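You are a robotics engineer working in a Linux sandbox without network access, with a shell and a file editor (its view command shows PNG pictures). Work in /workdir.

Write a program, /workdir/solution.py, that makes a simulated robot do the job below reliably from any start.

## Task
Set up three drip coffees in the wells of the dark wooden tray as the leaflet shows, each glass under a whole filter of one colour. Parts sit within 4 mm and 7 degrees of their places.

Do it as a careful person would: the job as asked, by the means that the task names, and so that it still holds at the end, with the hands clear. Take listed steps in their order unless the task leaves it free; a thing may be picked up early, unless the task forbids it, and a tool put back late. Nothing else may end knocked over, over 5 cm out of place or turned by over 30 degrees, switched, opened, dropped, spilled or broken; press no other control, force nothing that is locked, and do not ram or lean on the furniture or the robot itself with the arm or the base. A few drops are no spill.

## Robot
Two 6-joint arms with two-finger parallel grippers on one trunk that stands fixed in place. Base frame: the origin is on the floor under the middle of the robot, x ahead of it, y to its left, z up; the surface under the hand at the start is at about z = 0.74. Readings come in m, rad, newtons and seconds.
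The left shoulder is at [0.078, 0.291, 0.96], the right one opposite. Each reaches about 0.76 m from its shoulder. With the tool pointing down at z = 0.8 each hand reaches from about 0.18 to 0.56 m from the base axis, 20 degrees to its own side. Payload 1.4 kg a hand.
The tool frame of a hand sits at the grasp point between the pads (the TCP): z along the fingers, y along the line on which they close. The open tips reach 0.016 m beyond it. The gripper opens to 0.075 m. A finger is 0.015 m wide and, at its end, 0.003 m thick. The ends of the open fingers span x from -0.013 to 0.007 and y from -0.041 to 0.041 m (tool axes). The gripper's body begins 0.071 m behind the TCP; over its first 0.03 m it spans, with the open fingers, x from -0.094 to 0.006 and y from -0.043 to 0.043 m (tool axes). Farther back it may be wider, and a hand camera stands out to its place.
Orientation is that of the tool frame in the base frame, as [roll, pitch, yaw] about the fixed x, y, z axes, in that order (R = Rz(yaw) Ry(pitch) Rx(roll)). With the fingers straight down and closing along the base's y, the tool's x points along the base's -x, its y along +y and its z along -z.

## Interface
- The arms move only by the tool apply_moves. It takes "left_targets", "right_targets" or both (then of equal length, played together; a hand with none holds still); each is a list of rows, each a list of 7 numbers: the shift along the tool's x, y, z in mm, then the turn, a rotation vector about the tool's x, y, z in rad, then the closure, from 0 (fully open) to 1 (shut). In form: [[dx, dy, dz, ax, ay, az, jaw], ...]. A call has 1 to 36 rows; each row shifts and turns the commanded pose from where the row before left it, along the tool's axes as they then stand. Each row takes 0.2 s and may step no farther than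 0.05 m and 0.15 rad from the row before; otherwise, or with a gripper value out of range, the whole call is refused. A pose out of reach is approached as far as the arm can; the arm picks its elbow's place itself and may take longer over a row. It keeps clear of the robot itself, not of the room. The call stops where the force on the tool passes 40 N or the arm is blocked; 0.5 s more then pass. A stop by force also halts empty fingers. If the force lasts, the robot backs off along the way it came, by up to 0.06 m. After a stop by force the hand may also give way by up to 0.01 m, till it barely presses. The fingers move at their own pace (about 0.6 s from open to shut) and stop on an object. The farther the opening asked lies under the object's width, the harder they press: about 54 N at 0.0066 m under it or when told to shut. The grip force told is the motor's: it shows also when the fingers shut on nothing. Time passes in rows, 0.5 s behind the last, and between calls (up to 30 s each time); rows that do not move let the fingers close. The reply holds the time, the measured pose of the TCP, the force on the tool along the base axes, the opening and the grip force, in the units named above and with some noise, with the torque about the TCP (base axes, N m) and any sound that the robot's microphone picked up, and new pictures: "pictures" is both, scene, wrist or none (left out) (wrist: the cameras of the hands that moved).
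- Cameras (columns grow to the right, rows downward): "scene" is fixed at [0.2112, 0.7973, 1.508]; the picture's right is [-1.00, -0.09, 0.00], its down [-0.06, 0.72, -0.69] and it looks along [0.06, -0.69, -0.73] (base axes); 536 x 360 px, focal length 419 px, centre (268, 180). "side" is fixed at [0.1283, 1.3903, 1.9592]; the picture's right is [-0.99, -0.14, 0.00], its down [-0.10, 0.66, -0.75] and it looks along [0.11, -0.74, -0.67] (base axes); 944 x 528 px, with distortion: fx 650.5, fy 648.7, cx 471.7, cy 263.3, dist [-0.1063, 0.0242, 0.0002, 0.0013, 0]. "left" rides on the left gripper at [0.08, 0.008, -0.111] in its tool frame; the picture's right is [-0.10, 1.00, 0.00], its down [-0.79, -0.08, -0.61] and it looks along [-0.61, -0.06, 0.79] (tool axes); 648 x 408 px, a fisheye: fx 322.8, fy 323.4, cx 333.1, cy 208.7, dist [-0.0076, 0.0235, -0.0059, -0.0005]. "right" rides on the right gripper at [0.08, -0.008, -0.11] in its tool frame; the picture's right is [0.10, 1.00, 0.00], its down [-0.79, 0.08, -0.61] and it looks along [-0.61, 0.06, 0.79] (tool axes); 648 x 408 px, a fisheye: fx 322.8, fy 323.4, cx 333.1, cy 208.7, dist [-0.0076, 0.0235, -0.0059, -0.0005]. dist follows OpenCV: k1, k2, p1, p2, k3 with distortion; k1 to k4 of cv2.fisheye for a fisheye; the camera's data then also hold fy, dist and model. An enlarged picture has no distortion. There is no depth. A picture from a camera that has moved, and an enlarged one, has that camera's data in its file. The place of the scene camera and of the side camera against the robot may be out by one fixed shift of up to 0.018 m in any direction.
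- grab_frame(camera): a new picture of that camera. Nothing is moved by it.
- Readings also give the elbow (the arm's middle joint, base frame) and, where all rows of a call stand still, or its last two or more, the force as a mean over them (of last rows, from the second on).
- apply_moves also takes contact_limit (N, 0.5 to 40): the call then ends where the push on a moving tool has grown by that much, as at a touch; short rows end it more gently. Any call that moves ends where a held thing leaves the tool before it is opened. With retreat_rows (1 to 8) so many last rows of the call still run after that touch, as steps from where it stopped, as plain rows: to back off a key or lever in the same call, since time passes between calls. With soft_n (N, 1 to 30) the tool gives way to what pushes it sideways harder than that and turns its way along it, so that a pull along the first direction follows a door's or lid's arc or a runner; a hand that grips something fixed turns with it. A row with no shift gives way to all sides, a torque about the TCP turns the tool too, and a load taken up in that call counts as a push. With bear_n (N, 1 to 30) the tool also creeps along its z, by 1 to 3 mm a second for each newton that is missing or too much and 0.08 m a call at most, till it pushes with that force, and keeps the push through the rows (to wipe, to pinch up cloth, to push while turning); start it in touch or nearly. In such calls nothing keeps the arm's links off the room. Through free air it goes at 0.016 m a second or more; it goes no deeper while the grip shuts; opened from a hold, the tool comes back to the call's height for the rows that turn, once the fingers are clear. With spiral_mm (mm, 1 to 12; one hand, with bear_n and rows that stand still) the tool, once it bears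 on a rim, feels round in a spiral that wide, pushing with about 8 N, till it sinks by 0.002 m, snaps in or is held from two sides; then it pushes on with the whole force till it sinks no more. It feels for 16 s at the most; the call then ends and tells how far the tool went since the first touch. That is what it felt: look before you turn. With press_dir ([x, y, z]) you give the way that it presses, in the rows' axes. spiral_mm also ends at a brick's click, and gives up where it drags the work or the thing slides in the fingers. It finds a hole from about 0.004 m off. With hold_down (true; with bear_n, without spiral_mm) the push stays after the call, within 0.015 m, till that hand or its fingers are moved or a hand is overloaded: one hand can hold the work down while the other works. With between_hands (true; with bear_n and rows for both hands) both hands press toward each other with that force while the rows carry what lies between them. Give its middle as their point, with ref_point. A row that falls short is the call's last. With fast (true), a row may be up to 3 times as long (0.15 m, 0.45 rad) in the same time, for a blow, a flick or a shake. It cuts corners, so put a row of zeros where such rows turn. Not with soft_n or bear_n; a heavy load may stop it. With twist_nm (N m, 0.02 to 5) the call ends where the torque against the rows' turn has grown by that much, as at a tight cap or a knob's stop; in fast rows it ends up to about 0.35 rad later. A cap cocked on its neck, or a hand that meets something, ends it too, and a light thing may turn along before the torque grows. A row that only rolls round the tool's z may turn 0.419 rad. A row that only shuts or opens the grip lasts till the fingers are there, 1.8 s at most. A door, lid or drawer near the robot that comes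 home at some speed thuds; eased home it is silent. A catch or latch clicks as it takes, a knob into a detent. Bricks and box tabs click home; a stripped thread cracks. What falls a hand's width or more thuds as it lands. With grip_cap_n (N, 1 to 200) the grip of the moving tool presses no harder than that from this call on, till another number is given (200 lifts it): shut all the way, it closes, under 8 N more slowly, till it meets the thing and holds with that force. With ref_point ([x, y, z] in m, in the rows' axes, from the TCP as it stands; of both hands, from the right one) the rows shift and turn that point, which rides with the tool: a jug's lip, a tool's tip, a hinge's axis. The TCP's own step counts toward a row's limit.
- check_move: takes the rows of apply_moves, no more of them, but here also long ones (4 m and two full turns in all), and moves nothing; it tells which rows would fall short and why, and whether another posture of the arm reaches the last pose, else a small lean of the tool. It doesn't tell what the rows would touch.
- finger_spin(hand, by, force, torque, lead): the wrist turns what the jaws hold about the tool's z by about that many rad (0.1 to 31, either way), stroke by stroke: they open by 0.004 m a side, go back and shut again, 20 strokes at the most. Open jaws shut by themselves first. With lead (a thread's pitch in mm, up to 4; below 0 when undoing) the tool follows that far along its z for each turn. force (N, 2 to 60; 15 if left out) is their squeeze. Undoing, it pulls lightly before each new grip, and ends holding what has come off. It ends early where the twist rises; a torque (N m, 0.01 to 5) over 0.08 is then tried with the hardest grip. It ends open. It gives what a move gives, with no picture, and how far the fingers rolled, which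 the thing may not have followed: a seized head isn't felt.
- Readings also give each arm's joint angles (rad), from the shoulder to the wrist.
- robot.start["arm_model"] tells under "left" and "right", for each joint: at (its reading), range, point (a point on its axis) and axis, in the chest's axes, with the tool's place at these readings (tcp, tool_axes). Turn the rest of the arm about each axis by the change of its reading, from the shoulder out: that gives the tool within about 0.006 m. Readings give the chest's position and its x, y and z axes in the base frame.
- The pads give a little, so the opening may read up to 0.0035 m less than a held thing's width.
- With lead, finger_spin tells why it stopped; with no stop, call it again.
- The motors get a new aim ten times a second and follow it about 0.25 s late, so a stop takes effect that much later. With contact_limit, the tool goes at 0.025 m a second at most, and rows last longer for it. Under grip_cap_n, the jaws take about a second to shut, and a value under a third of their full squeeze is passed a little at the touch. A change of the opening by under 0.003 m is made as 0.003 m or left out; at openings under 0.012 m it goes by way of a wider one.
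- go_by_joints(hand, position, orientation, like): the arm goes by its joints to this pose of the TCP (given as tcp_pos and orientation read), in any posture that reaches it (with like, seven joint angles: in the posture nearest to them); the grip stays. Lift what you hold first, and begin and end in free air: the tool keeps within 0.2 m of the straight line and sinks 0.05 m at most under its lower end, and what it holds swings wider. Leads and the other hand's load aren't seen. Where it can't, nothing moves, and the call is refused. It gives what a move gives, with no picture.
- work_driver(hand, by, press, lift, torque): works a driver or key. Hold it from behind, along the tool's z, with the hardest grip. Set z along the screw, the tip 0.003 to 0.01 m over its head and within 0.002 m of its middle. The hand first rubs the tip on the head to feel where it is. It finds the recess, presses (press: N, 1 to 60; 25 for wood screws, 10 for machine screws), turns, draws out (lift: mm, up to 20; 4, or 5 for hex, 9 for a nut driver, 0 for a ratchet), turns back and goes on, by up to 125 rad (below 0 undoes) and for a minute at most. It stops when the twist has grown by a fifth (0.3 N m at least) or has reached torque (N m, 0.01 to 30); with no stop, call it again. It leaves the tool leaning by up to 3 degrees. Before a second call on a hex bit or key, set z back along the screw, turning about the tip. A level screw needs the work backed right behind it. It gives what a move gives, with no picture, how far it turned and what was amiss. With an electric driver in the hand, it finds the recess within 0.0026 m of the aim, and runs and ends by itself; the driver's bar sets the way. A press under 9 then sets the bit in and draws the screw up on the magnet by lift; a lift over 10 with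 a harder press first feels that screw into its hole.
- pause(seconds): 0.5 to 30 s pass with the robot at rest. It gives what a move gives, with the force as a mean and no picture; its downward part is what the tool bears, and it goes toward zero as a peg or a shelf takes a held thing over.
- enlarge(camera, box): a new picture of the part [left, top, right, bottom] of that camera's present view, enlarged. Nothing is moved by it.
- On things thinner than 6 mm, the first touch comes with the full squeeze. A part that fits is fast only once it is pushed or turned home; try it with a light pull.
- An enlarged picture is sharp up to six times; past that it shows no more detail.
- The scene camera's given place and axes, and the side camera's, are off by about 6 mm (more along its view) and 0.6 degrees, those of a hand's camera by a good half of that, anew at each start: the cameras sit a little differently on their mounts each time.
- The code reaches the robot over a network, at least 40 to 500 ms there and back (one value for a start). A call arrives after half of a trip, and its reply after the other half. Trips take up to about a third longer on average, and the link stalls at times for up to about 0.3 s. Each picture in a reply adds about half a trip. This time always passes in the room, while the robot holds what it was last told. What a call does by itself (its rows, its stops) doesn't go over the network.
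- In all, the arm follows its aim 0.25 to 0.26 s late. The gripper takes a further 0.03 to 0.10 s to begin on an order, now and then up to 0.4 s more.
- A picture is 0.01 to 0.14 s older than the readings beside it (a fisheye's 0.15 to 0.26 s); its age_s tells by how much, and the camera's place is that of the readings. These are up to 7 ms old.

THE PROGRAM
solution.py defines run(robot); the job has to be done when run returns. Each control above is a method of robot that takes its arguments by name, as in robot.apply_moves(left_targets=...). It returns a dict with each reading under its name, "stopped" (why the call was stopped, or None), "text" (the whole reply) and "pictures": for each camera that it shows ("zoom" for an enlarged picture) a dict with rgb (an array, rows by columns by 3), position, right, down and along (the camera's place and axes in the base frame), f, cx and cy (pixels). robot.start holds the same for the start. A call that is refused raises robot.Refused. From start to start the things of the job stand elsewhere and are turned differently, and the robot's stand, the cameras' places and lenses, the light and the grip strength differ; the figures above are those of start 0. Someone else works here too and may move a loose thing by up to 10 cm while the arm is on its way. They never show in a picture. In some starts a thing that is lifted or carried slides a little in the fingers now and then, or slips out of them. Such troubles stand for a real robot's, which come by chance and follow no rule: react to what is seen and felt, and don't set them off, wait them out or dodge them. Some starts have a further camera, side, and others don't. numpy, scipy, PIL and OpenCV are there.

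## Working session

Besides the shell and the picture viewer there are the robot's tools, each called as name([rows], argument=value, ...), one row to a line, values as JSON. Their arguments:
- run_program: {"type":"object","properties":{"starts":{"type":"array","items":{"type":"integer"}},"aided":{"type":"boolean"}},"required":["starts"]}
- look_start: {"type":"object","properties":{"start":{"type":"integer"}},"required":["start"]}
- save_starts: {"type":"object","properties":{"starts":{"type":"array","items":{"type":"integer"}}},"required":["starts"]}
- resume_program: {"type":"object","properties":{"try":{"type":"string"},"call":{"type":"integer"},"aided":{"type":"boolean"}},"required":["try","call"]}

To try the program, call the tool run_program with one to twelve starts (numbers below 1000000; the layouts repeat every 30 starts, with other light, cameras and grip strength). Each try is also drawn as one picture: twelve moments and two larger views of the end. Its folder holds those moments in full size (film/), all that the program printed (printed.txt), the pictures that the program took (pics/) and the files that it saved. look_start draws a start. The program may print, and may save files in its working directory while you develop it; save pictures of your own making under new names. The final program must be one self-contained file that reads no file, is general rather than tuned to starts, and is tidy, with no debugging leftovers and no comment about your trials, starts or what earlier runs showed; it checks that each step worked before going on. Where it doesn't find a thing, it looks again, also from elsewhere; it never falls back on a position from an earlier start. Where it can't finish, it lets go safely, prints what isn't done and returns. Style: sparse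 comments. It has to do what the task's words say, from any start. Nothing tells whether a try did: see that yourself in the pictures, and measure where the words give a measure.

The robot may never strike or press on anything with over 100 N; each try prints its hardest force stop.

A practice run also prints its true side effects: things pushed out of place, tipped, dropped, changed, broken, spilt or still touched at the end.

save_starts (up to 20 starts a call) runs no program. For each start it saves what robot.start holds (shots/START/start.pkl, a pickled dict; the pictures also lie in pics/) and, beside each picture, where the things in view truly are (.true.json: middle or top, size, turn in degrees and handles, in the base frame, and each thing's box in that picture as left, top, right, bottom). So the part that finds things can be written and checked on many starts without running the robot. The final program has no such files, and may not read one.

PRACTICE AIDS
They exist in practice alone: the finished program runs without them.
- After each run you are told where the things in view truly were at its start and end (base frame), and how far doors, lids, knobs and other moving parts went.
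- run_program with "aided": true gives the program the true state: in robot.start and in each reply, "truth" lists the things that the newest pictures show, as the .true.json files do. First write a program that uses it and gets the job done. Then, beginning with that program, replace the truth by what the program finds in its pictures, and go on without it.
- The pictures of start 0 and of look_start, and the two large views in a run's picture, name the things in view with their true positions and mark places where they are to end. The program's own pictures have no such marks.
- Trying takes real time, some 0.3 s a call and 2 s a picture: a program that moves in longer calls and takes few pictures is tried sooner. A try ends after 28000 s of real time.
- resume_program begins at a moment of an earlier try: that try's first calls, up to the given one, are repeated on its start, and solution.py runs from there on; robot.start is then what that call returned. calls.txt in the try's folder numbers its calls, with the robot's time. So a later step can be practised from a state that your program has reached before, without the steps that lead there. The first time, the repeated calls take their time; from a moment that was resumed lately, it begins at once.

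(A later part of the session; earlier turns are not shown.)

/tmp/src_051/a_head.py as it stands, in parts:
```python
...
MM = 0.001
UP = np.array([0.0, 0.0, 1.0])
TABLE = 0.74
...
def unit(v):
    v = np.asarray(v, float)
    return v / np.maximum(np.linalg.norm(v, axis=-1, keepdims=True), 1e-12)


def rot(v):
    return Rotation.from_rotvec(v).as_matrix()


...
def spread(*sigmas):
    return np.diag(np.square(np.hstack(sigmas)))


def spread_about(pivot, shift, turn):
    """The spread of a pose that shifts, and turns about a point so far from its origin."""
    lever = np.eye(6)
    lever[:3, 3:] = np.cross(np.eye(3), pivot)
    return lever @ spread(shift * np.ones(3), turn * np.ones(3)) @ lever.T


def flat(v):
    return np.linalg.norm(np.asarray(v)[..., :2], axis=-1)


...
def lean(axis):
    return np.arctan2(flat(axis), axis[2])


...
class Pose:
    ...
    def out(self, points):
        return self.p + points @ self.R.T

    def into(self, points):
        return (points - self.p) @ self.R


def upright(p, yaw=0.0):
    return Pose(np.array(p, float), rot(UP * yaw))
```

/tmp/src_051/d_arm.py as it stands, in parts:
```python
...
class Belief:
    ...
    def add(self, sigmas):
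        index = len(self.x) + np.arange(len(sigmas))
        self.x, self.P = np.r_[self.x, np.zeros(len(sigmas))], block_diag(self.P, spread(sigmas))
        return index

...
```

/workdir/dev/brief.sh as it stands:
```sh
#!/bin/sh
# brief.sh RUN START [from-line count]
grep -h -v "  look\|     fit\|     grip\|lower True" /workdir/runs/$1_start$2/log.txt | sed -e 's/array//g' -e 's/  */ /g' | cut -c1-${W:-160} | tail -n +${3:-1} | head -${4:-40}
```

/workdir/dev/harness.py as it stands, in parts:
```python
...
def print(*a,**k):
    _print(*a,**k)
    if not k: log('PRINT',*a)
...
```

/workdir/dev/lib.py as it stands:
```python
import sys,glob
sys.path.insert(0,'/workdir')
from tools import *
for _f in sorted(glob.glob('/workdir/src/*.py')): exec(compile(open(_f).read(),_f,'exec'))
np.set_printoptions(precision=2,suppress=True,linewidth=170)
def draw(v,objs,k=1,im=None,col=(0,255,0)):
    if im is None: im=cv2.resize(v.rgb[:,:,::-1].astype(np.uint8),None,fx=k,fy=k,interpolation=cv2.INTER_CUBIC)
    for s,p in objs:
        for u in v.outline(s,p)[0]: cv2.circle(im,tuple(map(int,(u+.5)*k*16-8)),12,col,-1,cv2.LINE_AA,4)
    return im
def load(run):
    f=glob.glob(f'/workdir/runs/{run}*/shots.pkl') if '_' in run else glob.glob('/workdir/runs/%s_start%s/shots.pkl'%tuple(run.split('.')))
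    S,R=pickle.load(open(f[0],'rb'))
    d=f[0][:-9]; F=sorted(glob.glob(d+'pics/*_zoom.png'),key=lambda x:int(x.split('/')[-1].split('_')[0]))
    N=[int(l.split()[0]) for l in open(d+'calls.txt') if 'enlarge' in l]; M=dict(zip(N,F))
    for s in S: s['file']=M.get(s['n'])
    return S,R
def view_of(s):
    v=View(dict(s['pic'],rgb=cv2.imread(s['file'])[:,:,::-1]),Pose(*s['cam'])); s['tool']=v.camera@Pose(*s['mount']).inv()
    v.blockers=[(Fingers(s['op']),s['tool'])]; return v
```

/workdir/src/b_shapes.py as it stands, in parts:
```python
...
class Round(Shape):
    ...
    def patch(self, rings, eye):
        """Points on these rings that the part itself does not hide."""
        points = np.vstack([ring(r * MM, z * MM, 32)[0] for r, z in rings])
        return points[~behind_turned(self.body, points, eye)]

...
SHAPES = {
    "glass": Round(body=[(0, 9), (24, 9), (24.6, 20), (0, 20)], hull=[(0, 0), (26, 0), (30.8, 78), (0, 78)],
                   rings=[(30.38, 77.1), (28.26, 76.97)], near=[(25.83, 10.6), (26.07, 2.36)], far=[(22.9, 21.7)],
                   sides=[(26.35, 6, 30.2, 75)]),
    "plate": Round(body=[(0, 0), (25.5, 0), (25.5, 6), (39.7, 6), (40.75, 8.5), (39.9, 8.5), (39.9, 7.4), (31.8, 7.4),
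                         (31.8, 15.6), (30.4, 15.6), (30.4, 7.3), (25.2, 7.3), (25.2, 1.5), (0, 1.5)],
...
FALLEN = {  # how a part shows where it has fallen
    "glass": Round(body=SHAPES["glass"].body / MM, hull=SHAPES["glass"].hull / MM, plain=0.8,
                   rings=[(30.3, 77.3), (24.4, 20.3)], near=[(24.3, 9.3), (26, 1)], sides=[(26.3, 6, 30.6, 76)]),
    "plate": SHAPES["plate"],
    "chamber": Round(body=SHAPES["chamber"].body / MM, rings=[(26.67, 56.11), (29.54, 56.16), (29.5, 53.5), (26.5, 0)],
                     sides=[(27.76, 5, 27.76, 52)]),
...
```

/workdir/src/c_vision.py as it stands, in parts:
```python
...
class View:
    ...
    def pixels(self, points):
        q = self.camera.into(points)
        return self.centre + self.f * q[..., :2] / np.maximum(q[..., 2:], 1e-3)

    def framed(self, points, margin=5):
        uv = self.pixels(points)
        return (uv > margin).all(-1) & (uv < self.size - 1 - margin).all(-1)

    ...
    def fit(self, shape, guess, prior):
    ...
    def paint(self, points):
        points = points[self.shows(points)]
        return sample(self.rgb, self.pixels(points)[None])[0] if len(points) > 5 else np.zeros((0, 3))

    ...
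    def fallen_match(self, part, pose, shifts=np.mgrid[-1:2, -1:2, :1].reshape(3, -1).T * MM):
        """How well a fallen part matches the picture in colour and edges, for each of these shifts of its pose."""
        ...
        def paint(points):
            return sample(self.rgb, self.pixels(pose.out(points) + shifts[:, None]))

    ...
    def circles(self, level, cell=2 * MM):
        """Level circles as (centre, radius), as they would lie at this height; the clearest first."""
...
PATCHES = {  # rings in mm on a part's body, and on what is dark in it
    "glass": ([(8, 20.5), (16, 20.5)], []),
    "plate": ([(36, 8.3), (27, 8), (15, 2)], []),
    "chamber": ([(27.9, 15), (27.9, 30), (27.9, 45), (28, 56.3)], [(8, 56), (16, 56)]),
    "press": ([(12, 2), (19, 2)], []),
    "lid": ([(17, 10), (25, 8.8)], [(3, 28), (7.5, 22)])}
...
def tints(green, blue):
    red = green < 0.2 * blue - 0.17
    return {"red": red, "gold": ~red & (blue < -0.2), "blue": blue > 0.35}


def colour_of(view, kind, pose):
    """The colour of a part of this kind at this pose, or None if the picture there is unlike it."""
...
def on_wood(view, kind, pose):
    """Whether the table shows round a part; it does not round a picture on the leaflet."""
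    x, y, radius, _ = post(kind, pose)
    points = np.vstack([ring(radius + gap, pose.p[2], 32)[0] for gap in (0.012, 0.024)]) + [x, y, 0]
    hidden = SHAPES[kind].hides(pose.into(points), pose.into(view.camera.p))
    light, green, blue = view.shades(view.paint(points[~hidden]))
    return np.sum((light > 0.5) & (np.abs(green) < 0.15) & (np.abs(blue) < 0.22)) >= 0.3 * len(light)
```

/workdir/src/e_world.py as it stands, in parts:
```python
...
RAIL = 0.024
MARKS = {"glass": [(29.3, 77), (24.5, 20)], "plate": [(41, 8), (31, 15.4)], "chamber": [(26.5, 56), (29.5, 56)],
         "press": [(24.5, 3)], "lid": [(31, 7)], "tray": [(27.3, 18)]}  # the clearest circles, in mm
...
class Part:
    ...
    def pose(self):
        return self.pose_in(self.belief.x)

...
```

run_program(starts=[1299,1268,1301,1269,1312,1313], aided=true)

```text
start 1299: the program ran to its end; ended at 1375 s after 901 calls; force stops 0; side effects: none; picture: runs/054_start1299/film.png
truly, at the start (base frame, m): coffee tray middle [0.513, 0.028, 0.749], turned 69.0 degrees; coffee glass middle [0.313, 0.278, 0.779], turned 175.0 degrees; red filter plate middle [0.561, 0.43, 0.772], turned -81.0 degrees; red filter chamber middle [0.411, -0.345, 0.768], turned 120.0 degrees; red filter press middle [0.331, -0.051, 0.756], turned 137.0 degrees; red filter lid middle [0.549, -0.222, 0.754], turned 31.0 degrees; coffee glass middle [0.413, 0.306, 0.779], turned 80.0 degrees; gold filter plate middle [0.679, 0.449, 0.772], turned -81.0 degrees; gold filter chamber middle [0.435, -0.217, 0.768], turned -164.0 degrees; gold filter press middle [0.341, -0.213, 0.756], turned 163.0 degrees; gold filter lid middle [0.48, -0.453, 0.754], turned 30.0 degrees; coffee glass middle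 [0.576, 0.323, 0.779], turned -25.0 degrees; blue filter plate middle [0.443, 0.411, 0.772], turned -81.0 degrees; blue filter chamber middle [0.692, -0.271, 0.768], turned -46.0 degrees; blue filter press middle [0.332, 0.107, 0.756], turned -76.0 degrees; blue filter lid middle [0.593, -0.491, 0.754], turned -145.0 degrees
truly, at the end (base frame, m): coffee tray middle [0.513, 0.028, 0.749], turned 69.0 degrees; coffee glass middle [0.472, -0.079, 0.79], turned -177.0 degrees; red filter plate middle [0.555, 0.135, 0.831], turned -114.0 degrees; red filter chamber middle [0.554, 0.136, 0.859], turned -176.0 degrees; red filter press middle [0.554, 0.136, 0.869], turned 172.0 degrees; red filter lid middle [0.554, 0.136, 0.895], turned 85.0 degrees; coffee glass middle [0.555, 0.134, 0.79], turned 60.0 degrees; gold filter plate middle [0.513, 0.028, 0.831], turned -120.0 degrees; gold filter chamber middle [0.513, 0.029, 0.859], turned -178.0 degrees; gold filter press middle [0.514, 0.029, 0.869], turned -167.0 degrees; gold filter lid middle [0.513, 0.029, 0.895], turned 86.0 degrees; coffee glass middle [0.513, 0.028, 0.79], turned -59.0 degrees; blue filter plate middle [0.472, -0.08, 0.831], turned -140.0 degrees; blue filter chamber middle [0.473, -0.08, 0.859], turned -16.0 degrees; blue filter press middle [0.472, -0.08, 0.869], turned -104.0 degrees; blue filter lid middle [0.472, -0.081, 0.895], turned -119.0 degrees
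The three coffees are set up.
VERDICT ok worst 1.7
calls 900 sim 1374.4 real 899

start 1268: the program ran to its end; ended at 1008 s after 813 calls; force stops 0; side effects: none; picture: runs/054_start1268/film.png
truly, at the start (base frame, m): coffee tray middle [0.389, 0.073, 0.749], turned -84.0 degrees; coffee glass middle [0.514, 0.327, 0.779], turned 110.0 degrees; red filter plate middle [0.401, 0.439, 0.772], turned -88.0 degrees; red filter chamber middle [0.63, -0.421, 0.768], turned 2.0 degrees; red filter press middle [0.538, 0.163, 0.756], turned -165.0 degrees; red filter lid middle [0.338, -0.374, 0.754], turned 24.0 degrees; coffee glass middle [0.489, 0.572, 0.779], turned -109.0 degrees; gold filter plate middle [0.521, 0.444, 0.772], turned -88.0 degrees; gold filter chamber middle [0.37, -0.21, 0.768], turned -26.0 degrees; gold filter press middle [0.573, -0.198, 0.756], turned -64.0 degrees; gold filter lid middle [0.526, -0.417, 0.754], turned -117.0 degrees; coffee glass middle [0.41, 0.334, 0.779], turned 153.0 degrees; blue filter plate middle [0.281, 0.434, 0.772], turned -88.0 degrees; blue filter chamber middle [0.579, 0.004, 0.768], turned -171.0 degrees; blue filter press middle [0.247, 0.201, 0.756], turned 133.0 degrees; blue filter lid middle [0.579, -0.307, 0.754], turned -123.0 degrees
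truly, at the end (base frame, m): coffee tray middle [0.389, 0.073, 0.749], turned -84.0 degrees; coffee glass middle [0.388, 0.074, 0.79], turned 72.0 degrees; red filter plate middle [0.375, 0.186, 0.831], turned -129.0 degrees; red filter chamber middle [0.376, 0.186, 0.859], turned 71.0 degrees; red filter press middle [0.376, 0.187, 0.869], turned -111.0 degrees; red filter lid middle [0.375, 0.187, 0.895], turned 119.0 degrees; coffee glass middle [0.402, -0.041, 0.79], turned -156.0 degrees; gold filter plate middle [0.389, 0.073, 0.831], turned -139.0 degrees; gold filter chamber middle [0.389, 0.074, 0.859], turned 7.0 degrees; gold filter press middle [0.389, 0.073, 0.869], turned -15.0 degrees; gold filter lid middle [0.389, 0.074, 0.895], turned -66.0 degrees; coffee glass middle [0.376, 0.187, 0.79], turned 127.0 degrees; blue filter plate middle [0.401, -0.042, 0.831], turned 173.0 degrees; blue filter chamber middle [0.402, -0.042, 0.859], turned -176.0 degrees; blue filter press middle [0.402, -0.041, 0.869], turned -177.0 degrees; blue filter lid middle [0.401, -0.042, 0.895], turned -85.0 degrees
The three coffees are set up.
VERDICT ok worst 2.4
calls 812 sim 1007.9 real 711

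start 1301: the program ran to its end; ended at 1732 s after 1072 calls; force stops 0; side effects: none; picture: runs/054_start1301/film.png
truly, at the start (base frame, m): coffee tray middle [0.43, -0.05, 0.749], turned -90.0 degrees; coffee glass middle [0.577, 0.063, 0.779], turned -102.0 degrees; red filter plate middle [0.417, 0.385, 0.772], turned -79.0 degrees; red filter chamber middle [0.526, -0.318, 0.768], turned -6.0 degrees; red filter press middle [0.234, -0.25, 0.756], turned 52.0 degrees; red filter lid middle [0.321, -0.509, 0.754], turned -32.0 degrees; coffee glass middle [0.403, 0.201, 0.779], turned 57.0 degrees; gold filter plate middle [0.534, 0.407, 0.772], turned -79.0 degrees; gold filter chamber middle [0.623, -0.448, 0.768], turned -6.0 degrees; gold filter press middle [0.558, -0.182, 0.756], turned -96.0 degrees; gold filter lid middle [0.3, -0.372, 0.754], turned 37.0 degrees; coffee glass middle [0.551, 0.237, 0.779], turned -36.0 degrees; blue filter plate middle [0.299, 0.363, 0.772], turned -79.0 degrees; blue filter chamber middle [0.632, -0.258, 0.768], turned 101.0 degrees; blue filter press middle [0.277, -0.147, 0.756], turned 65.0 degrees; blue filter lid middle [0.452, -0.485, 0.754], turned -82.0 degrees
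truly, at the end (base frame, m): coffee tray middle [0.43, -0.05, 0.749], turned -90.0 degrees; coffee glass middle [0.429, -0.165, 0.79], turned -129.0 degrees; red filter plate middle [0.429, 0.066, 0.831], turned -125.0 degrees; red filter chamber middle [0.43, 0.066, 0.859], turned 41.0 degrees; red filter press middle [0.43, 0.067, 0.869], turned 104.0 degrees; red filter lid middle [0.429, 0.066, 0.895], turned 62.0 degrees; coffee glass middle [0.429, 0.065, 0.79], turned 40.0 degrees; gold filter plate middle [0.466, 0.157, 0.754], turned -105.0 degrees; gold filter chamber middle [0.623, -0.448, 0.768], turned -6.0 degrees; gold filter press middle [0.558, -0.182, 0.756], turned -96.0 degrees; gold filter lid middle [0.3, -0.372, 0.754], turned 37.0 degrees; coffee glass middle [0.43, -0.051, 0.79], turned -72.0 degrees; blue filter plate middle [0.43, -0.165, 0.831], turned 168.0 degrees; blue filter chamber middle [0.43, -0.166, 0.859], turned 118.0 degrees; blue filter press middle [0.429, -0.166, 0.869], turned 27.0 degrees; blue filter lid middle [0.43, -0.166, 0.895], turned -37.0 degrees
Trouble: the left arm stopped: stopped in row 18 (left hand): the held thing left the tool; the commanded pose is now the measured one
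Trouble: the gold plate has left the fingers
Not in place: gold plate, gold chamber, gold press, gold lid
VERDICT ['gold plate d210 t14 z0.734', 'gold chamber d442 t0 z0.740', 'gold press d184 t0 z0.740', 'gold lid d347 t0 z0.740'] worst 442.3
calls 1071 sim 1731.5 real 1163

start 1269: the program ran to its end; ended at 1265 s after 916 calls; force stops 0; side effects: none; picture: runs/054_start1269/film.png
truly, at the start (base frame, m): coffee tray middle [0.513, 0.028, 0.749], turned 69.0 degrees; coffee glass middle [0.313, 0.278, 0.779], turned 175.0 degrees; red filter plate middle [0.561, 0.43, 0.772], turned -81.0 degrees; red filter chamber middle [0.411, -0.345, 0.768], turned 120.0 degrees; red filter press middle [0.331, -0.051, 0.756], turned 137.0 degrees; red filter lid middle [0.549, -0.222, 0.754], turned 31.0 degrees; coffee glass middle [0.413, 0.306, 0.779], turned 80.0 degrees; gold filter plate middle [0.679, 0.449, 0.772], turned -81.0 degrees; gold filter chamber middle [0.435, -0.217, 0.768], turned -164.0 degrees; gold filter press middle [0.341, -0.213, 0.756], turned 163.0 degrees; gold filter lid middle [0.48, -0.453, 0.754], turned 30.0 degrees; coffee glass middle [0.576, 0.323, 0.779], turned -25.0 degrees; blue filter plate middle [0.443, 0.411, 0.772], turned -81.0 degrees; blue filter chamber middle [0.692, -0.271, 0.768], turned -46.0 degrees; blue filter press middle [0.332, 0.107, 0.756], turned -76.0 degrees; blue filter lid middle [0.593, -0.491, 0.754], turned -145.0 degrees
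truly, at the end (base frame, m): coffee tray middle [0.513, 0.028, 0.749], turned 69.0 degrees; coffee glass middle [0.472, -0.08, 0.79], turned -178.0 degrees; red filter plate middle [0.552, 0.136, 0.831], turned -114.0 degrees; red filter chamber middle [0.553, 0.136, 0.859], turned -165.0 degrees; red filter press middle [0.553, 0.136, 0.869], turned 171.0 degrees; red filter lid middle [0.553, 0.137, 0.895], turned 86.0 degrees; coffee glass middle [0.552, 0.136, 0.79], turned 60.0 degrees; gold filter plate middle [0.514, 0.028, 0.831], turned -127.0 degrees; gold filter chamber middle [0.514, 0.029, 0.859], turned -141.0 degrees; gold filter press middle [0.514, 0.029, 0.869], turned -167.0 degrees; gold filter lid middle [0.514, 0.029, 0.895], turned 86.0 degrees; coffee glass middle [0.513, 0.027, 0.79], turned -59.0 degrees; blue filter plate middle [0.471, -0.08, 0.831], turned -141.0 degrees; blue filter chamber middle [0.469, -0.079, 0.859], turned -20.0 degrees; blue filter press middle [0.469, -0.08, 0.869], turned -104.0 degrees; blue filter lid middle [0.47, -0.08, 0.895], turned -96.0 degrees
The three coffees are set up.
VERDICT ok worst 2.9
calls 915 sim 1264.8 real 818

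start 1312: the program ran to its end; ended at 1321 s after 856 calls; force stops 0; side effects: none; picture: runs/054_start1312/film.png
truly, at the start (base frame, m): coffee tray middle [0.48, 0.05, 0.749], turned -90.0 degrees; coffee glass middle [0.605, 0.35, 0.779], turned -82.0 degrees; red filter plate middle [0.56, 0.453, 0.772], turned -94.0 degrees; red filter chamber middle [0.334, -0.384, 0.768], turned 7.0 degrees; red filter press middle [0.383, 0.031, 0.756], turned -177.0 degrees; red filter lid middle [0.343, -0.203, 0.754], turned 117.0 degrees; coffee glass middle [0.397, 0.33, 0.779], turned -165.0 degrees; gold filter plate middle [0.68, 0.445, 0.772], turned -94.0 degrees; gold filter chamber middle [0.453, -0.432, 0.768], turned -33.0 degrees; gold filter press middle [0.314, 0.146, 0.756], turned -114.0 degrees; gold filter lid middle [0.595, -0.083, 0.754], turned 106.0 degrees; coffee glass middle [0.619, 0.16, 0.779], turned -132.0 degrees; blue filter plate middle [0.441, 0.461, 0.772], turned -94.0 degrees; blue filter chamber middle [0.723, -0.203, 0.768], turned 117.0 degrees; blue filter press middle [0.313, -0.091, 0.756], turned 59.0 degrees; blue filter lid middle [0.574, -0.287, 0.754], turned 105.0 degrees
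truly, at the end (base frame, m): coffee tray middle [0.48, 0.05, 0.749], turned -90.0 degrees; coffee glass middle [0.48, 0.049, 0.79], turned -119.0 degrees; red filter plate middle [0.48, 0.166, 0.831], turned -129.0 degrees; red filter chamber middle [0.48, 0.166, 0.859], turned 95.0 degrees; red filter press middle [0.48, 0.167, 0.869], turned -120.0 degrees; red filter lid middle [0.479, 0.166, 0.895], turned 160.0 degrees; coffee glass middle [0.479, 0.165, 0.79], turned 172.0 degrees; gold filter plate middle [0.481, 0.049, 0.831], turned -138.0 degrees; gold filter chamber middle [0.481, 0.049, 0.859], turned 27.0 degrees; gold filter press middle [0.481, 0.049, 0.869], turned -102.0 degrees; gold filter lid middle [0.481, 0.05, 0.895], turned 89.0 degrees; coffee glass middle [0.48, -0.066, 0.79], turned -159.0 degrees; blue filter plate middle [0.48, -0.066, 0.831], turned -156.0 degrees; blue filter chamber middle [0.48, -0.066, 0.859], turned 172.0 degrees; blue filter press middle [0.481, -0.066, 0.869], turned 37.0 degrees; blue filter lid middle [0.481, -0.066, 0.895], turned 133.0 degrees
The three coffees are set up.
VERDICT ok worst 2.0
calls 855 sim 1319.9 real 838

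start 1313: the program ran to its end; ended at 1563 s after 1054 calls; force stops 0; side effects: none; picture: runs/054_start1313/film.png
truly, at the start (base frame, m): coffee tray middle [0.536, 0.061, 0.749], turned -88.0 degrees; coffee glass middle [0.692, 0.15, 0.779], turned -36.0 degrees; red filter plate middle [0.581, 0.481, 0.772], turned -77.0 degrees; red filter chamber middle [0.676, 0.037, 0.768], turned 98.0 degrees; red filter press middle [0.4, -0.021, 0.756], turned 116.0 degrees; red filter lid middle [0.42, -0.436, 0.754], turned -34.0 degrees; coffee glass middle [0.506, 0.313, 0.779], turned 5.0 degrees; gold filter plate middle [0.699, 0.507, 0.772], turned -77.0 degrees; gold filter chamber middle [0.509, -0.232, 0.768], turned -100.0 degrees; gold filter press middle [0.424, -0.114, 0.756], turned -163.0 degrees; gold filter lid middle [0.622, -0.317, 0.754], turned 6.0 degrees; coffee glass middle [0.661, 0.367, 0.779], turned 158.0 degrees; blue filter plate middle [0.464, 0.455, 0.772], turned -77.0 degrees; blue filter chamber middle [0.664, -0.063, 0.768], turned 147.0 degrees; blue filter press middle [0.403, 0.273, 0.756], turned -151.0 degrees; blue filter lid middle [0.403, -0.251, 0.754], turned 128.0 degrees
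truly, at the end (base frame, m): coffee tray middle [0.537, 0.061, 0.749], turned -88.0 degrees; coffee glass middle [0.541, -0.054, 0.79], turned -60.0 degrees; red filter plate middle [0.533, 0.176, 0.831], turned -112.0 degrees; red filter chamber middle [0.533, 0.176, 0.859], turned 174.0 degrees; red filter press middle [0.533, 0.177, 0.869], turned 145.0 degrees; red filter lid middle [0.532, 0.177, 0.895], turned 43.0 degrees; coffee glass middle [0.533, 0.176, 0.79], turned -12.0 degrees; gold filter plate middle [0.537, 0.062, 0.831], turned -82.0 degrees; gold filter chamber middle [0.536, 0.062, 0.859], turned -72.0 degrees; gold filter press middle [0.537, 0.063, 0.869], turned -141.0 degrees; gold filter lid middle [0.536, 0.062, 0.895], turned 45.0 degrees; coffee glass middle [0.536, 0.062, 0.79], turned 125.0 degrees; blue filter plate middle [0.542, -0.053, 0.831], turned -135.0 degrees; blue filter chamber middle [0.541, -0.053, 0.859], turned 175.0 degrees; blue filter press middle [0.54, -0.053, 0.869], turned 177.0 degrees; blue filter lid middle [0.541, -0.052, 0.895], turned 148.0 degrees
Trouble: the left arm stopped: stopped in row 6 (left hand): the held thing left the tool; the commanded pose is now the measured one
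Trouble: the red chamber has left the fingers
The three coffees are set up.
VERDICT ok worst 2.0
calls 1053 sim 1562.3 real 980
```

```bash
cd /workdir && grep -n "Trouble" runs/054_start1301/log.txt | head -2; W=190 sh dev/brief.sh 054 1301 18 70
```

```text
256: 256   335 PRINT Trouble: the left arm stopped: stopped in row 18 (left hand): the held thing left the tool; the commanded pose is now the measured one
258: 262   342 PRINT Trouble: the gold plate has left the fingers
 234 305 PICK gold plate left tilt 0.4 cost 0.2 slot 1 spot None
 255 329 picked True open 63.2
 256 335 STOPPED stopped in row 18 (left hand): the held thing left the tool; the commanded pose is now the measured one
 256 335 PRINT Trouble: the left arm stopped: stopped in row 18 (left hand): the held thing left the tool; the commanded pose is now the measured one
 256 335 RECOVER
 262 342 PRINT Trouble: the gold plate has left the fingers
 262 342 RECOVER
 277 375 HUNT gold plate
 443 727 hunted 166 ('gold plate', np.False_, ([ 486.5, -142.7, 740.0]))
 443 727 PICK blue plate left tilt 0.6 cost 2.3 slot 2 spot None
 462 754 picked True open 63.2
 493 791 placed blue plate truth (([ 429.0, -164.0, 823.0]), 0) true rel [ 0.0 1.0 72.0] est rel [-0.1 1.0 72.0]
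 493 791 HUNT gold plate
 642 1108 hunted 149 ('gold plate', np.False_, ([504.5, -33.4, 740.0]))
 642 1108 PICK gold plate right tilt 0.3 cost 2.2 slot 1 spot None
 651 1131 picked False open 75.1
 651 1131 HUNT gold plate
 682 1215 hunted 31 ('gold plate', np.True_, ([467.2, 157.9, 739.9]))
 682 1215 PICK gold plate left tilt 0.5 cost 1.5 slot 1 spot None
 690 1229 picked False open 75.1
 690 1229 HUNT gold plate
 702 1258 hunted 12 ('gold plate', np.True_, ([468.8, 154.4, 740.1]))
 702 1258 PICK gold plate left tilt 0.5 cost 3.1 slot 1 spot None
 710 1271 picked False open 75.1
 710 1271 HUNT gold plate
 716 1282 hunted 6 ('gold plate', np.True_, ([469.8, 154.8, 740.1]))
 716 1282 PICK gold plate left tilt 0.3 cost 3.1 slot 1 spot None
 724 1296 picked False open 75.1
 724 1296 HUNT gold plate
 730 1307 hunted 6 ('gold plate', np.True_, ([469.5, 154.6, 740.1]))
 730 1307 PICK gold plate left tilt 0.5 cost 4.5 slot 1 spot None
 738 1325 picked False open 75.1
 738 1325 PICK red chamber right tilt 0.4 cost 0.4 slot 0 spot None
 775 1373 picked True open 57.8
 800 1400 placed red chamber truth (([429.0, 67.0, 831.0]), 0) true rel [-1.0 0.0 8.0] est rel [-0.1 0.2 7.6]
 800 1400 PICK blue chamber right tilt 0.5 cost 0.5 slot 2 spot None
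 822 1428 picked True open 57.8
 845 1452 placed blue chamber truth (([ 429.0, -165.0, 831.0]), 0) true rel [ 0.0 -1.0 8.0] est rel [ 0.8 -0.3 7.6]
 845 1452 PICK blue press right tilt 0.3 cost 0.1 slot 2 spot None
 864 1475 picked True open 10.9
 896 1506 placed blue press truth (([ 429.0, -166.0, 853.0]), 0) true rel [-1.0 0.0 22.0] est rel [ 0.2 0.3 22.0]
 896 1506 PICK red press left tilt 0.5 cost 2.5 slot 0 spot None
 923 1548 picked True open 10.9
 953 1580 placed red press truth (([430.0, 67.0, 853.0]), 0) true rel [ 0.0 1.0 22.0] est rel [-0.2 -0.8 22.0]
 953 1580 PICK blue lid right tilt 0.3 cost 0.0 slot 2 spot None
 982 1617 picked True open 13.6
1009 1646 placed blue lid truth (([ 430.0, -166.0, 881.0]), 0) true rel [ 0.0 0.0 50.0] est rel [-0.0 0.2 49.9]
1009 1646 PICK red lid right tilt 0.5 cost 0.6 slot 0 spot None
1036 1678 picked True open 13.6
1060 1706 placed red lid truth (([429.0, 66.0, 881.0]), 0) true rel [-1.0 0.0 50.0] est rel [-0.5 -0.8 50.1]
1071 1732 PRINT Not in place: gold plate, gold chamber, gold press, gold lid
1071 1732 PRINT VERDICT ['gold plate d210 t14 z0.734', 'gold chamber d442 t0 z0.740', 'gold press d184 t0 z0.740', 'gold lid d347 t0 z0.740'] worst 442.3
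1071 1732 PRINT calls 1071 sim 1731.5 real 1163
```

View /workdir/runs/054_start1301/film.png

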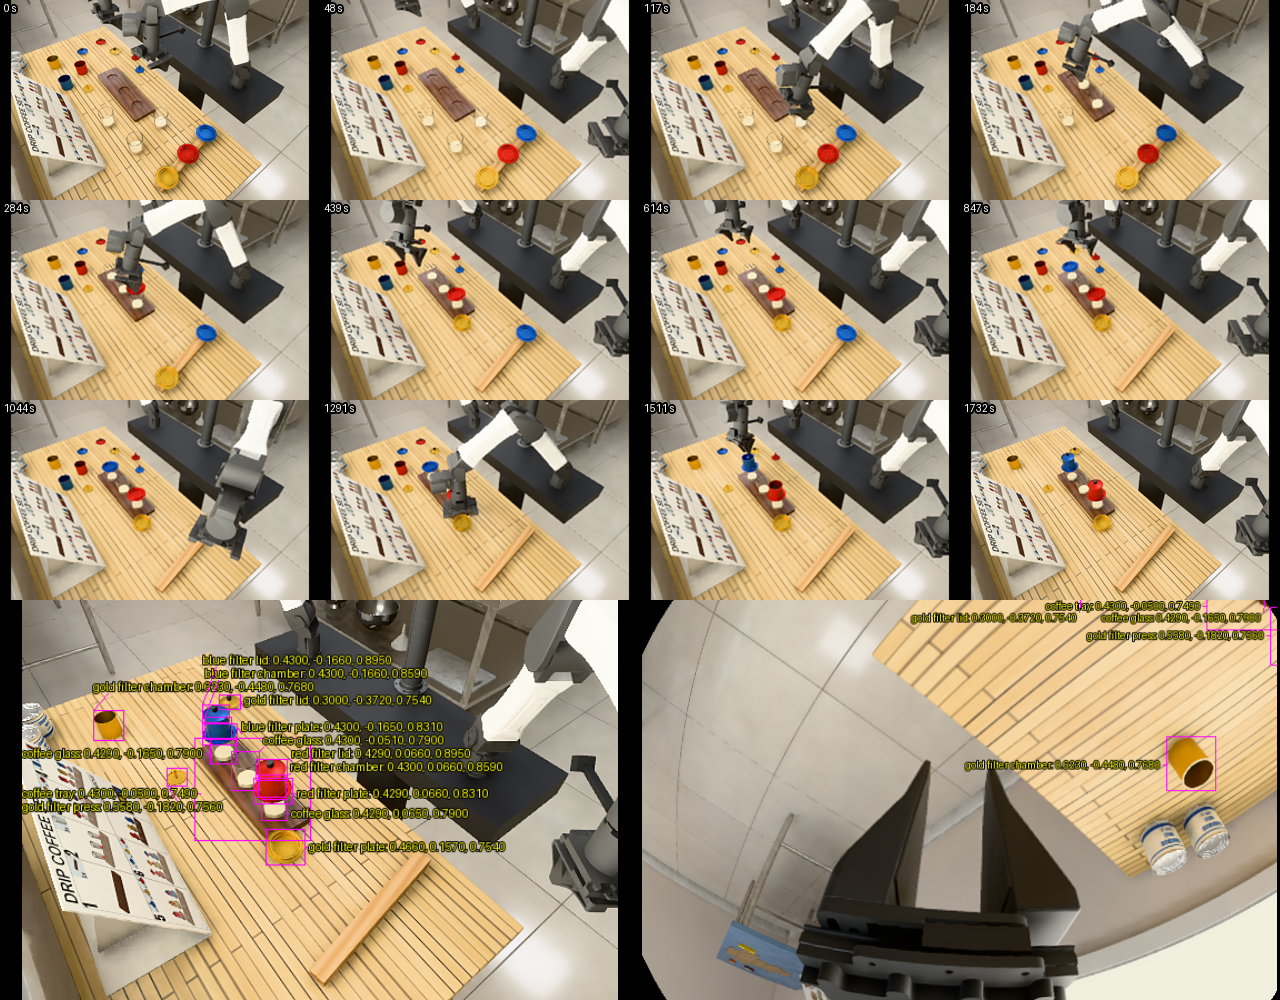

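```bash
cd /workdir && awk '$1>=277 && $1<=330' runs/054_start1301/log.txt | grep "look\|gpl" | cut -c1-150 | head -50; cd dev; python3 t_lie.py 12 plate 054.1301
```

```text
 277   375   look 65 l f1431 wtr
 281   387   look 66 r f359 bpr cgl rpl cgl wtr cgl gpr bch bpl
 284   395   look 67 r f359 cgl bpr cgl wtr gpr rpl cgl
 287   406   look 68 r f359 rpl bpr cgl wtr cgl gpr rch
 290   415   look 69 r f359 rpl cgl cgl wtr cgl gpr bpl
 293   423   look 70 r f359 bpr rpl cgl cgl wtr
 296   431   look 71 r f359 cgl bpr rch cgl bli wtr gpr bch gch
 299   440   look 72 r f359 rpl wtr gpr bch
 302   448   look 73 r f359 rpr bpr gli cgl rli wtr rpl bli gpr gpl
 305   453      fit gpl None
 305   453   look 74 r f359 cgl rpl cgl wtr cgl gpr rch gch
 308   458      fit gpl None
 308   458   look 75 r f359 cgl bpr rch cgl gpr wtr rpl bch cgl
 311   462      fit gpl None
 311   462   look 76 r f359 cgl bpr cgl wtr rpl rch gpr cgl bch
 315   474      fit gpl None
 315   474   look 77 l f359 bpl rpl cgl wtr
 319   485      fit gpl None
 319   485   look 78 r f359 cgl rpl cgl wtr cgl gpr rch bch gch
 322   490      fit gpl None
 322   490   look 79 r f359 cgl bpr rch cgl gpr wtr rpl bch cgl
 325   494      fit gpl None
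 325   494   look 80 r f359 cgl bpr cgl wtr rpl rch gpr cgl bch
 328   499      fit gpl None
 328   499   look 81 r f359 rch gpr bch gch
054.1301 68 g v0.7 y-105 3s | s0.09 m0.12 q0.73 r9 w1 d2 az88 l13 | s0.04
054.1301 77 g v1.0 y-105 3s | s0.01 m0.04 q0.30 r19 w1 d52 az-54 l35 | s0.00
```

```bash
cd /workdir && sed -n '255,263p' runs/054_start1301/calls.txt | cut -c1-260; cd dev; cat > t_one.py <<'E'
from lib import *
import types
S,_=load('054.1301'); ims=[]; part=types.SimpleNamespace(kind='plate',colour='gold'); sh=FALLEN['plate']
c=np.array([.466,.157,.754]); az=np.radians(88); R=rot(np.array([-np.sin(az),np.cos(az),0])*.24); pose=Pose(c-R@sh.middle,R)
for i,s in enumerate(S):
    if i<66 or not s['file']: continue
    v=view_of(s)
    if not v.framed(c) or np.linalg.norm(v.camera.p-c)>.42: continue
    v.blockers+=[(Stand,upright([0,0,0]))]+[(SHAPES[q[0]],Pose(q[2],q[3])) for q in s['parts'] if q[0]!='tray' and (q[0],q[1])!=('plate','gold') and flat(q[2]-c)<.2]
    f=v.fit(sh,pose,spread([.003]*3,[.06]*3))
    if not f or f.share<.5: continue
    up=v.fit(sh,upright(f.pose.p),spread([.003]*3,[.02]*3))
    shades=v.wood is not None and v.shades(v.paint(f.pose.out(sh.patch(PATCHES['plate'][0],f.pose.into(v.camera.p)))))
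    print(i,'f%d'%v.f,'r%.2f'%np.linalg.norm(v.camera.p-c),'q%.2f s%.2f lean%.0f'%(f.quality,f.share,np.degrees(lean(f.pose.R[:,2]))),'up',up and 'q%.2f l%.0f'%(up.quality,np.degrees(lean(up.pose.R[:,2]))),shades and ('m%.2f'%v.fallen_match(part,f.pose).max(),'tint %.2f'%tints(*shades[1:])['gold'].mean(),colour_of(v,'plate',f.pose)))
    if len(ims)<4 and v.f<600:
        u=v.pixels(c).astype(int); im=np.pad(v.rgb[:,:,::-1].astype(np.uint8),((100,100),(100,100),(0,0)))[u[1]:u[1]+200,u[0]:u[0]+200]; ims.append(cv2.resize(im,(360,360)))
cv2.imwrite('/workdir/v/one.png',np.hstack(ims))
E
python3 t_one.py
```

```text
255 329.3 s enlarge
256 334.9 s apply_moves
257 336.1 s apply_moves
258 337.5 s apply_moves
259 338.4 s go_by_joints
260 341.1 s apply_moves
261 342.2 s pause
262 342.3 s enlarge
263 343.6 s apply_moves
68 f359 r0.42 q0.73 s0.69 lean13 up q0.47 l1 ('m0.11', 'tint 0.95', 'gold')
77 f359 r0.37 q0.77 s1.00 lean14 up q0.63 l5 ('m0.00', 'tint 0.23', 'gold')
89 f359 r0.31 q0.83 s0.87 lean14 up q0.71 l3 ('m0.22', 'tint 1.00', 'gold')
141 f359 r0.37 q0.77 s1.00 lean14 up q0.65 l5 ('m0.00', 'tint 0.21', 'gold')
142 f359 r0.32 q0.85 s0.81 lean14 up q0.68 l5 ('m0.00', 'tint 0.42', 'gold')
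143 f359 r0.38 q0.73 s0.89 lean14 up q0.49 l1 ('m0.00', 'tint 0.42', 'gold')
144 f359 r0.33 q0.86 s1.00 lean14 up q0.47 l2 ('m0.00', 'tint 0.23', 'gold')
153 f359 r0.32 q0.84 s0.81 lean14 up q0.71 l4 ('m0.21', 'tint 1.00', 'gold')
154 f359 r0.31 q0.84 s0.76 lean14 up q0.70 l6 ('m0.04', 'tint 0.46', 'gold')
155 f359 r0.37 q0.71 s0.89 lean14 up q0.50 l1 ('m0.00', 'tint 0.49', 'gold')
156 f359 r0.33 q0.85 s1.00 lean14 up q0.47 l1 ('m0.00', 'tint 0.25', 'gold')
158 f359 r0.32 q0.89 s0.86 lean14 up q0.70 l4 ('m0.00', 'tint 0.40', 'gold')
159 f359 r0.37 q0.73 s0.89 lean14 up q0.50 l1 ('m0.00', 'tint 0.49', 'gold')
160 f359 r0.33 q0.83 s1.00 lean14 up q0.47 l2 ('m0.00', 'tint 0.25', 'gold')
162 f359 r0.31 q0.86 s0.76 lean14 up q0.71 l6 ('m0.05', 'tint 0.47', 'gold')
163 f359 r0.37 q0.73 s0.89 lean14 up q0.48 l1 ('m0.07', 'tint 0.46', 'gold')
164 f359 r0.33 q0.85 s1.00 lean14 up q0.48 l3 ('m0.00', 'tint 0.25', 'gold')
166 f359 r0.32 q0.86 s0.73 lean14 up q0.69 l6 ('m0.05', 'tint 0.46', 'gold')
167 f359 r0.38 q0.70 s0.90 lean14 up q0.49 l1 ('m0.00', 'tint 0.51', 'gold')
168 f359 r0.33 q0.85 s1.00 lean14 up q0.49 l0 ('m0.00', 'tint 0.24', 'gold')
170 f359 r0.32 q0.89 s0.76 lean14 up q0.73 l5 ('m0.00', 'tint 0.42', 'gold')
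171 f359 r0.38 q0.71 s0.89 lean14 up q0.48 l2 ('m0.00', 'tint 0.49', 'gold')
172 f359 r0.33 q0.85 s1.00 lean14 up q0.47 l2 ('m0.00', 'tint 0.25', 'gold')
177 f359 r0.38 q0.68 s0.76 lean13 up q0.51 l3 ('m0.13', 'tint 0.87', 'gold')
183 f359 r0.37 q0.77 s1.00 lean14 up q0.64 l5 ('m0.00', 'tint 0.23', 'gold')
184 f359 r0.36 q0.79 s1.00 lean14 up q0.64 l4 ('m0.00', 'tint 0.22', 'gold')
185 f359 r0.18 q0.81 s1.00 lean14 up q0.45 l1 ('m0.29', 'tint 0.88', 'gold')
186 f736 r0.16 q0.80 s1.00 lean14 up q0.32 l2 ('m0.26', 'tint 0.82', 'gold')
187 f359 r0.36 q0.76 s1.00 lean14 up q0.60 l3 ('m0.00', 'tint 0.17', 'gold')
188 f359 r0.36 q0.76 s1.00 lean14 up q0.55 l2 ('m0.00', 'tint 0.26', 'gold')
189 f359 r0.36 q0.83 s1.00 lean15 up q0.70 l3 ('m0.23', 'tint 0.88', 'gold')
190 f359 r0.36 q0.84 s1.00 lean15 up q0.65 l4 ('m0.33', 'tint 1.00', 'gold')
191 f359 r0.18 q0.81 s1.00 lean14 up q0.49 l2 ('m0.29', 'tint 0.90', 'gold')
192 f739 r0.16 q0.78 s1.00 lean14 up q0.31 l2 ('m0.26', 'tint 0.84', 'gold')
193 f359 r0.36 q0.76 s1.00 lean13 up q0.62 l2 ('m0.00', 'tint 0.15', 'gold')
194 f359 r0.36 q0.79 s1.00 lean14 up q0.65 l3 ('m0.00', 'tint 0.21', 'gold')
195 f359 r0.18 q0.66 s0.50 lean14 up q0.54 l3 ('m0.00', 'tint 0.82', 'gold')
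197 f359 r0.36 q0.76 s1.00 lean14 up q0.59 l3 ('m0.00', 'tint 0.15', 'gold')
198 f359 r0.36 q0.78 s1.00 lean14 up q0.64 l4 ('m0.00', 'tint 0.22', 'gold')
199 f359 r0.18 q0.80 s1.00 lean14 up q0.44 l0 ('m0.30', 'tint 0.90', 'gold')
200 f736 r0.17 q0.77 s1.00 lean14 up q0.32 l3 ('m0.26', 'tint 0.84', 'gold')
204 f758 r0.32 q0.43 s0.51 lean14 up q0.27 l1 ('m0.00', 'tint 0.72', 'gold')
```

View /workdir/v/one.png

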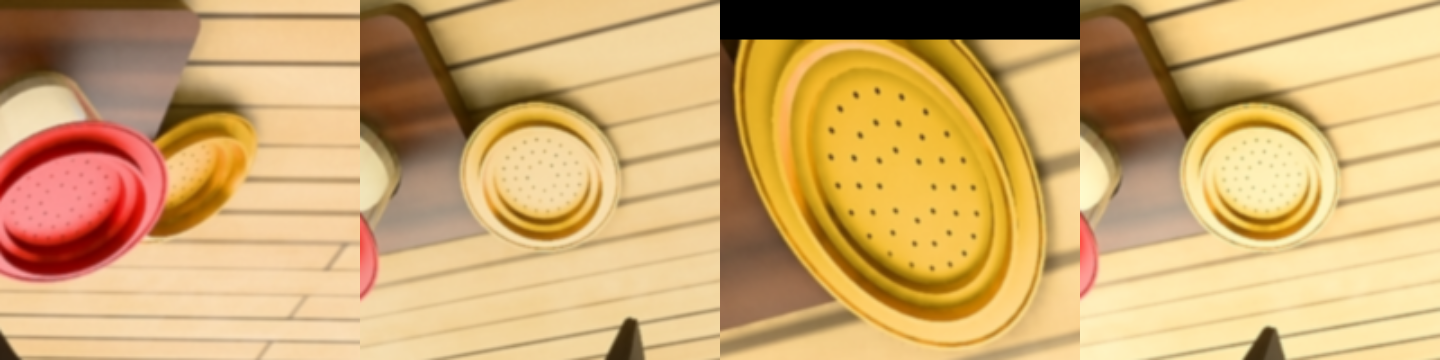

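```bash
cd /workdir/dev; cat > t_lean.py <<'E'
from lib import *
import multiprocessing as mp, time
cv2.setNumThreads(1)
def one(a):
    run,i,kind=a; S,_=load(run); s=S[i]; v=view_of(s); v.blockers.append((Stand,upright([0,0,0]))); eye=v.camera.p
    if v.wood is None: return []
    K=[q for q in s['parts'] if q[0] not in('tray',kind) or q[5] is not None]; out=[]; sh=SHAPES[kind]
    T=[t for t in s['truth'] if t['name'].endswith(kind)]
    for centre,radius in v.circles(TABLE+.02):
        for r,z in np.array(MARKS[kind])*MM:
            p=eye+(centre-eye)*r/radius-UP*z
            if not(-.02<p[2]-TABLE<.02+RAIL and lean(eye-p)<1.2): continue
            if any(np.linalg.norm(np.cross(q[2]+SHAPES[q[0]].middle-eye,unit(p+sh.middle-eye)))<.022 for q in K): continue
            sight=(p-eye)*.03; prior=block_diag(np.outer(sight,sight)+spread([.0015]*3),spread([.022]*3))
            f=colour_of(v,kind,upright(p)) and v.fit(sh,upright(p),prior)
            if not f: continue
            g=f
            for _ in range(2):
                h=v.fit(sh,g.pose,prior+spread_about(g.pose.R@sh.middle,.002,np.array([.13,.13,0])))
                if h and h.quality>g.quality: g=h
            m=g.pose.out(sh.middle); t=min(T,key=lambda t:np.linalg.norm(m-t['centre'])) if T else None
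            if g.share>.6 and g.quality>.55: out.append((run,i,kind,f.quality,g.quality,np.degrees(lean(g.pose.R[:,2])),np.linalg.norm(m-t['centre'])*1e3 if t else 999,t['tilt'] if t else -1,colour_of(v,kind,g.pose),on_wood(v,kind,g.pose)))
    return out
if __name__=='__main__':
    lo,hi,step=map(int,sys.argv[1].split(':'))
    J=[(run,i,k) for run in sys.argv[3:] for i,s in list(enumerate(load(run)[0]))[lo:hi:step] if s['pic']['f']<600 and s['file'] for k in sys.argv[2].split(',')]
    with mp.Pool(2) as P: R=sum(P.map(one,J),[])
    pickle.dump(R,open('/tmp/lean.pkl','wb')); seen=set()
    for r in sorted(R,key=lambda r:(r[0],r[1],-r[4])):
        key=(r[0],r[1],r[2],r[6]<15)
        if (r[5]>5.7 and r[8] and r[9] or r[7]>5 and r[6]<15) and key not in seen: seen.add(key); print('%s %d %s up%.2f q%.2f l%.0f d%.0f t%d %s %s'%r)
    print(len(J),'views',len(R),'fits; true upright',sum(r[6]<15 and r[7]<3 for r in R))
E
time python3 t_lean.py 66:175:1 plate 054.1301; python3 - <<'E'
from lib import *
S,_=load('052.1301'); print([i for i,s in enumerate(S) if any('plate' in t['name'] and t['tilt']>8 and t['centre'][2]<.775 for t in s['truth'])])
E
```

```text
054.1301 71 plate up0.56 q0.62 l7 d742 t0 blue True
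054.1301 81 plate up0.51 q0.63 l11 d691 t0 gold True
054.1301 89 plate up0.42 q0.74 l37 d321 t14 unclear True
054.1301 93 plate up0.51 q0.56 l11 d747 t0 blue True
054.1301 98 plate up0.47 q0.58 l10 d743 t0 blue True
054.1301 101 plate up0.55 q0.58 l11 d680 t0 gold True
054.1301 105 plate up0.48 q0.57 l25 d368 t14 gold True
054.1301 109 plate up0.38 q0.75 l32 d380 t14 gold True
054.1301 113 plate up0.43 q0.62 l25 d458 t14 gold True
054.1301 130 plate up0.50 q0.60 l11 d526 t0 gold True
054.1301 137 plate up0.49 q0.60 l7 d563 t0 blue True
054.1301 141 plate up0.49 q0.86 l34 d417 t14 unclear True
054.1301 142 plate up0.68 q0.85 l14 d2 t14 gold True
054.1301 143 plate up0.46 q0.67 l14 d1 t14 gold True
054.1301 144 plate up0.46 q0.85 l14 d1 t14 gold True
054.1301 145 plate up0.47 q0.60 l11 d556 t0 gold True
054.1301 153 plate up0.70 q0.85 l14 d1 t14 gold True
054.1301 155 plate up0.45 q0.67 l14 d2 t14 gold True
054.1301 156 plate up0.45 q0.85 l14 d1 t14 gold True
054.1301 157 plate up0.64 q0.74 l15 d2 t14 gold True
054.1301 158 plate up0.70 q0.89 l14 d1 t14 gold True
054.1301 159 plate up0.45 q0.68 l14 d1 t14 gold True
054.1301 160 plate up0.48 q0.84 l14 d1 t14 gold True
054.1301 161 plate up0.45 q0.70 l23 d456 t14 gold True
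054.1301 163 plate up0.37 q0.68 l14 d1 t14 gold True
054.1301 164 plate up0.59 q0.85 l14 d1 t14 gold True
054.1301 167 plate up0.43 q0.64 l14 d2 t14 gold True
054.1301 168 plate up0.49 q0.85 l14 d1 t14 gold True
054.1301 169 plate up0.40 q0.55 l19 d353 t14 gold True
054.1301 171 plate up0.44 q0.67 l14 d2 t14 gold True
054.1301 172 plate up0.56 q0.85 l14 d1 t14 gold True
054.1301 173 plate up0.24 q0.81 l29 d198 t14 unclear True
101 views 150 fits; true upright 5
[71, 72, 73, 74, 75, 76, 77, 78, 79, 80, 81, 82, 83, 84, 85, 86, 87, 88, 89, 90, 91, 92, 93, 94, 95, 96, 97, 98, 99, 100, 101, 102, 103, 104, 105, 106, 107, 108, 109, 110, 111, 112, 113, 114, 115, 116, 117, 118, 119, 120, 121, 122, 123, 124, 125, 126, 127, 128, 129, 130, 131, 132, 133, 134, 135, 136, 137, 138, 139, 140, 141, 142, 143, 144, 145, 146, 147, 148, 149, 150, 151, 152, 153, 154, 155]
real	1m20.304s
user	2m37.716s
sys	0m0.840s
```

```bash
cd /workdir/dev; time python3 t_lean.py 71:110:1 plate 052.1301; time python3 t_lean.py 0:200:1 press,lid,chamber,glass 054.1313 | tail -30
```

```text
052.1301 81 plate up0.51 q0.61 l11 d596 t0 gold True
052.1301 83 plate up0.58 q0.58 l6 d651 t0 gold True
052.1301 86 plate up0.48 q0.60 l8 d644 t0 gold True
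052.1301 87 plate up0.69 q0.90 l21 d3 t20 blue True
052.1301 88 plate up0.49 q0.65 l25 d456 t0 gold True
052.1301 89 plate up0.49 q0.58 l25 d446 t20 gold True
052.1301 90 plate up0.45 q0.82 l20 d2 t20 blue True
052.1301 91 plate up0.44 q0.59 l24 d461 t0 gold True
052.1301 99 plate up0.49 q0.62 l10 d600 t0 gold True
052.1301 101 plate up0.49 q0.58 l7 d652 t0 gold True
052.1301 104 plate up0.54 q0.61 l12 d641 t0 gold True
052.1301 105 plate up0.71 q0.90 l21 d3 t20 blue True
052.1301 106 plate up0.67 q0.90 l20 d3 t20 blue True
052.1301 107 plate up0.50 q0.60 l24 d457 t0 gold True
052.1301 108 plate up0.39 q0.75 l35 d483 t20 gold True
052.1301 109 plate up0.43 q0.82 l20 d2 t20 blue True
36 views 36 fits; true upright 0
054.1313 3 chamber up0.45 q0.73 l30 d444 t0 gold True
054.1313 11 lid up0.55 q0.56 l6 d396 t0 blue True
054.1313 15 press up0.46 q0.59 l19 d201 t0 blue True
054.1313 15 lid up0.55 q0.56 l7 d403 t0 blue True
054.1313 18 chamber up0.44 q0.63 l30 d433 t0 unclear True
054.1313 23 press up0.49 q0.60 l16 d384 t0 gold True
054.1313 23 glass up0.23 q0.59 l39 d239 t0 clear True
054.1313 53 chamber up0.44 q0.73 l19 d449 t0 unclear True
054.1313 53 press up0.46 q0.57 l8 d373 t0 gold True
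054.1313 61 chamber up0.60 q0.74 l15 d419 t0 unclear True
054.1313 69 chamber up0.40 q0.67 l15 d466 t0 unclear True
054.1313 76 press up0.47 q0.61 l15 d475 t0 gold True
054.1313 92 chamber up0.24 q0.66 l19 d198 t0 unclear True
054.1313 92 glass up0.25 q0.58 l19 d277 t0 clear True
054.1313 114 chamber up0.37 q0.68 l21 d208 t0 gold True
054.1313 121 chamber up0.40 q0.71 l30 d225 t0 unclear True
204 views 223 fits; true upright 161
real	0m31.346s
user	1m0.883s
sys	0m0.405s

real	1m37.393s
user	3m9.712s
sys	0m1.208s
```

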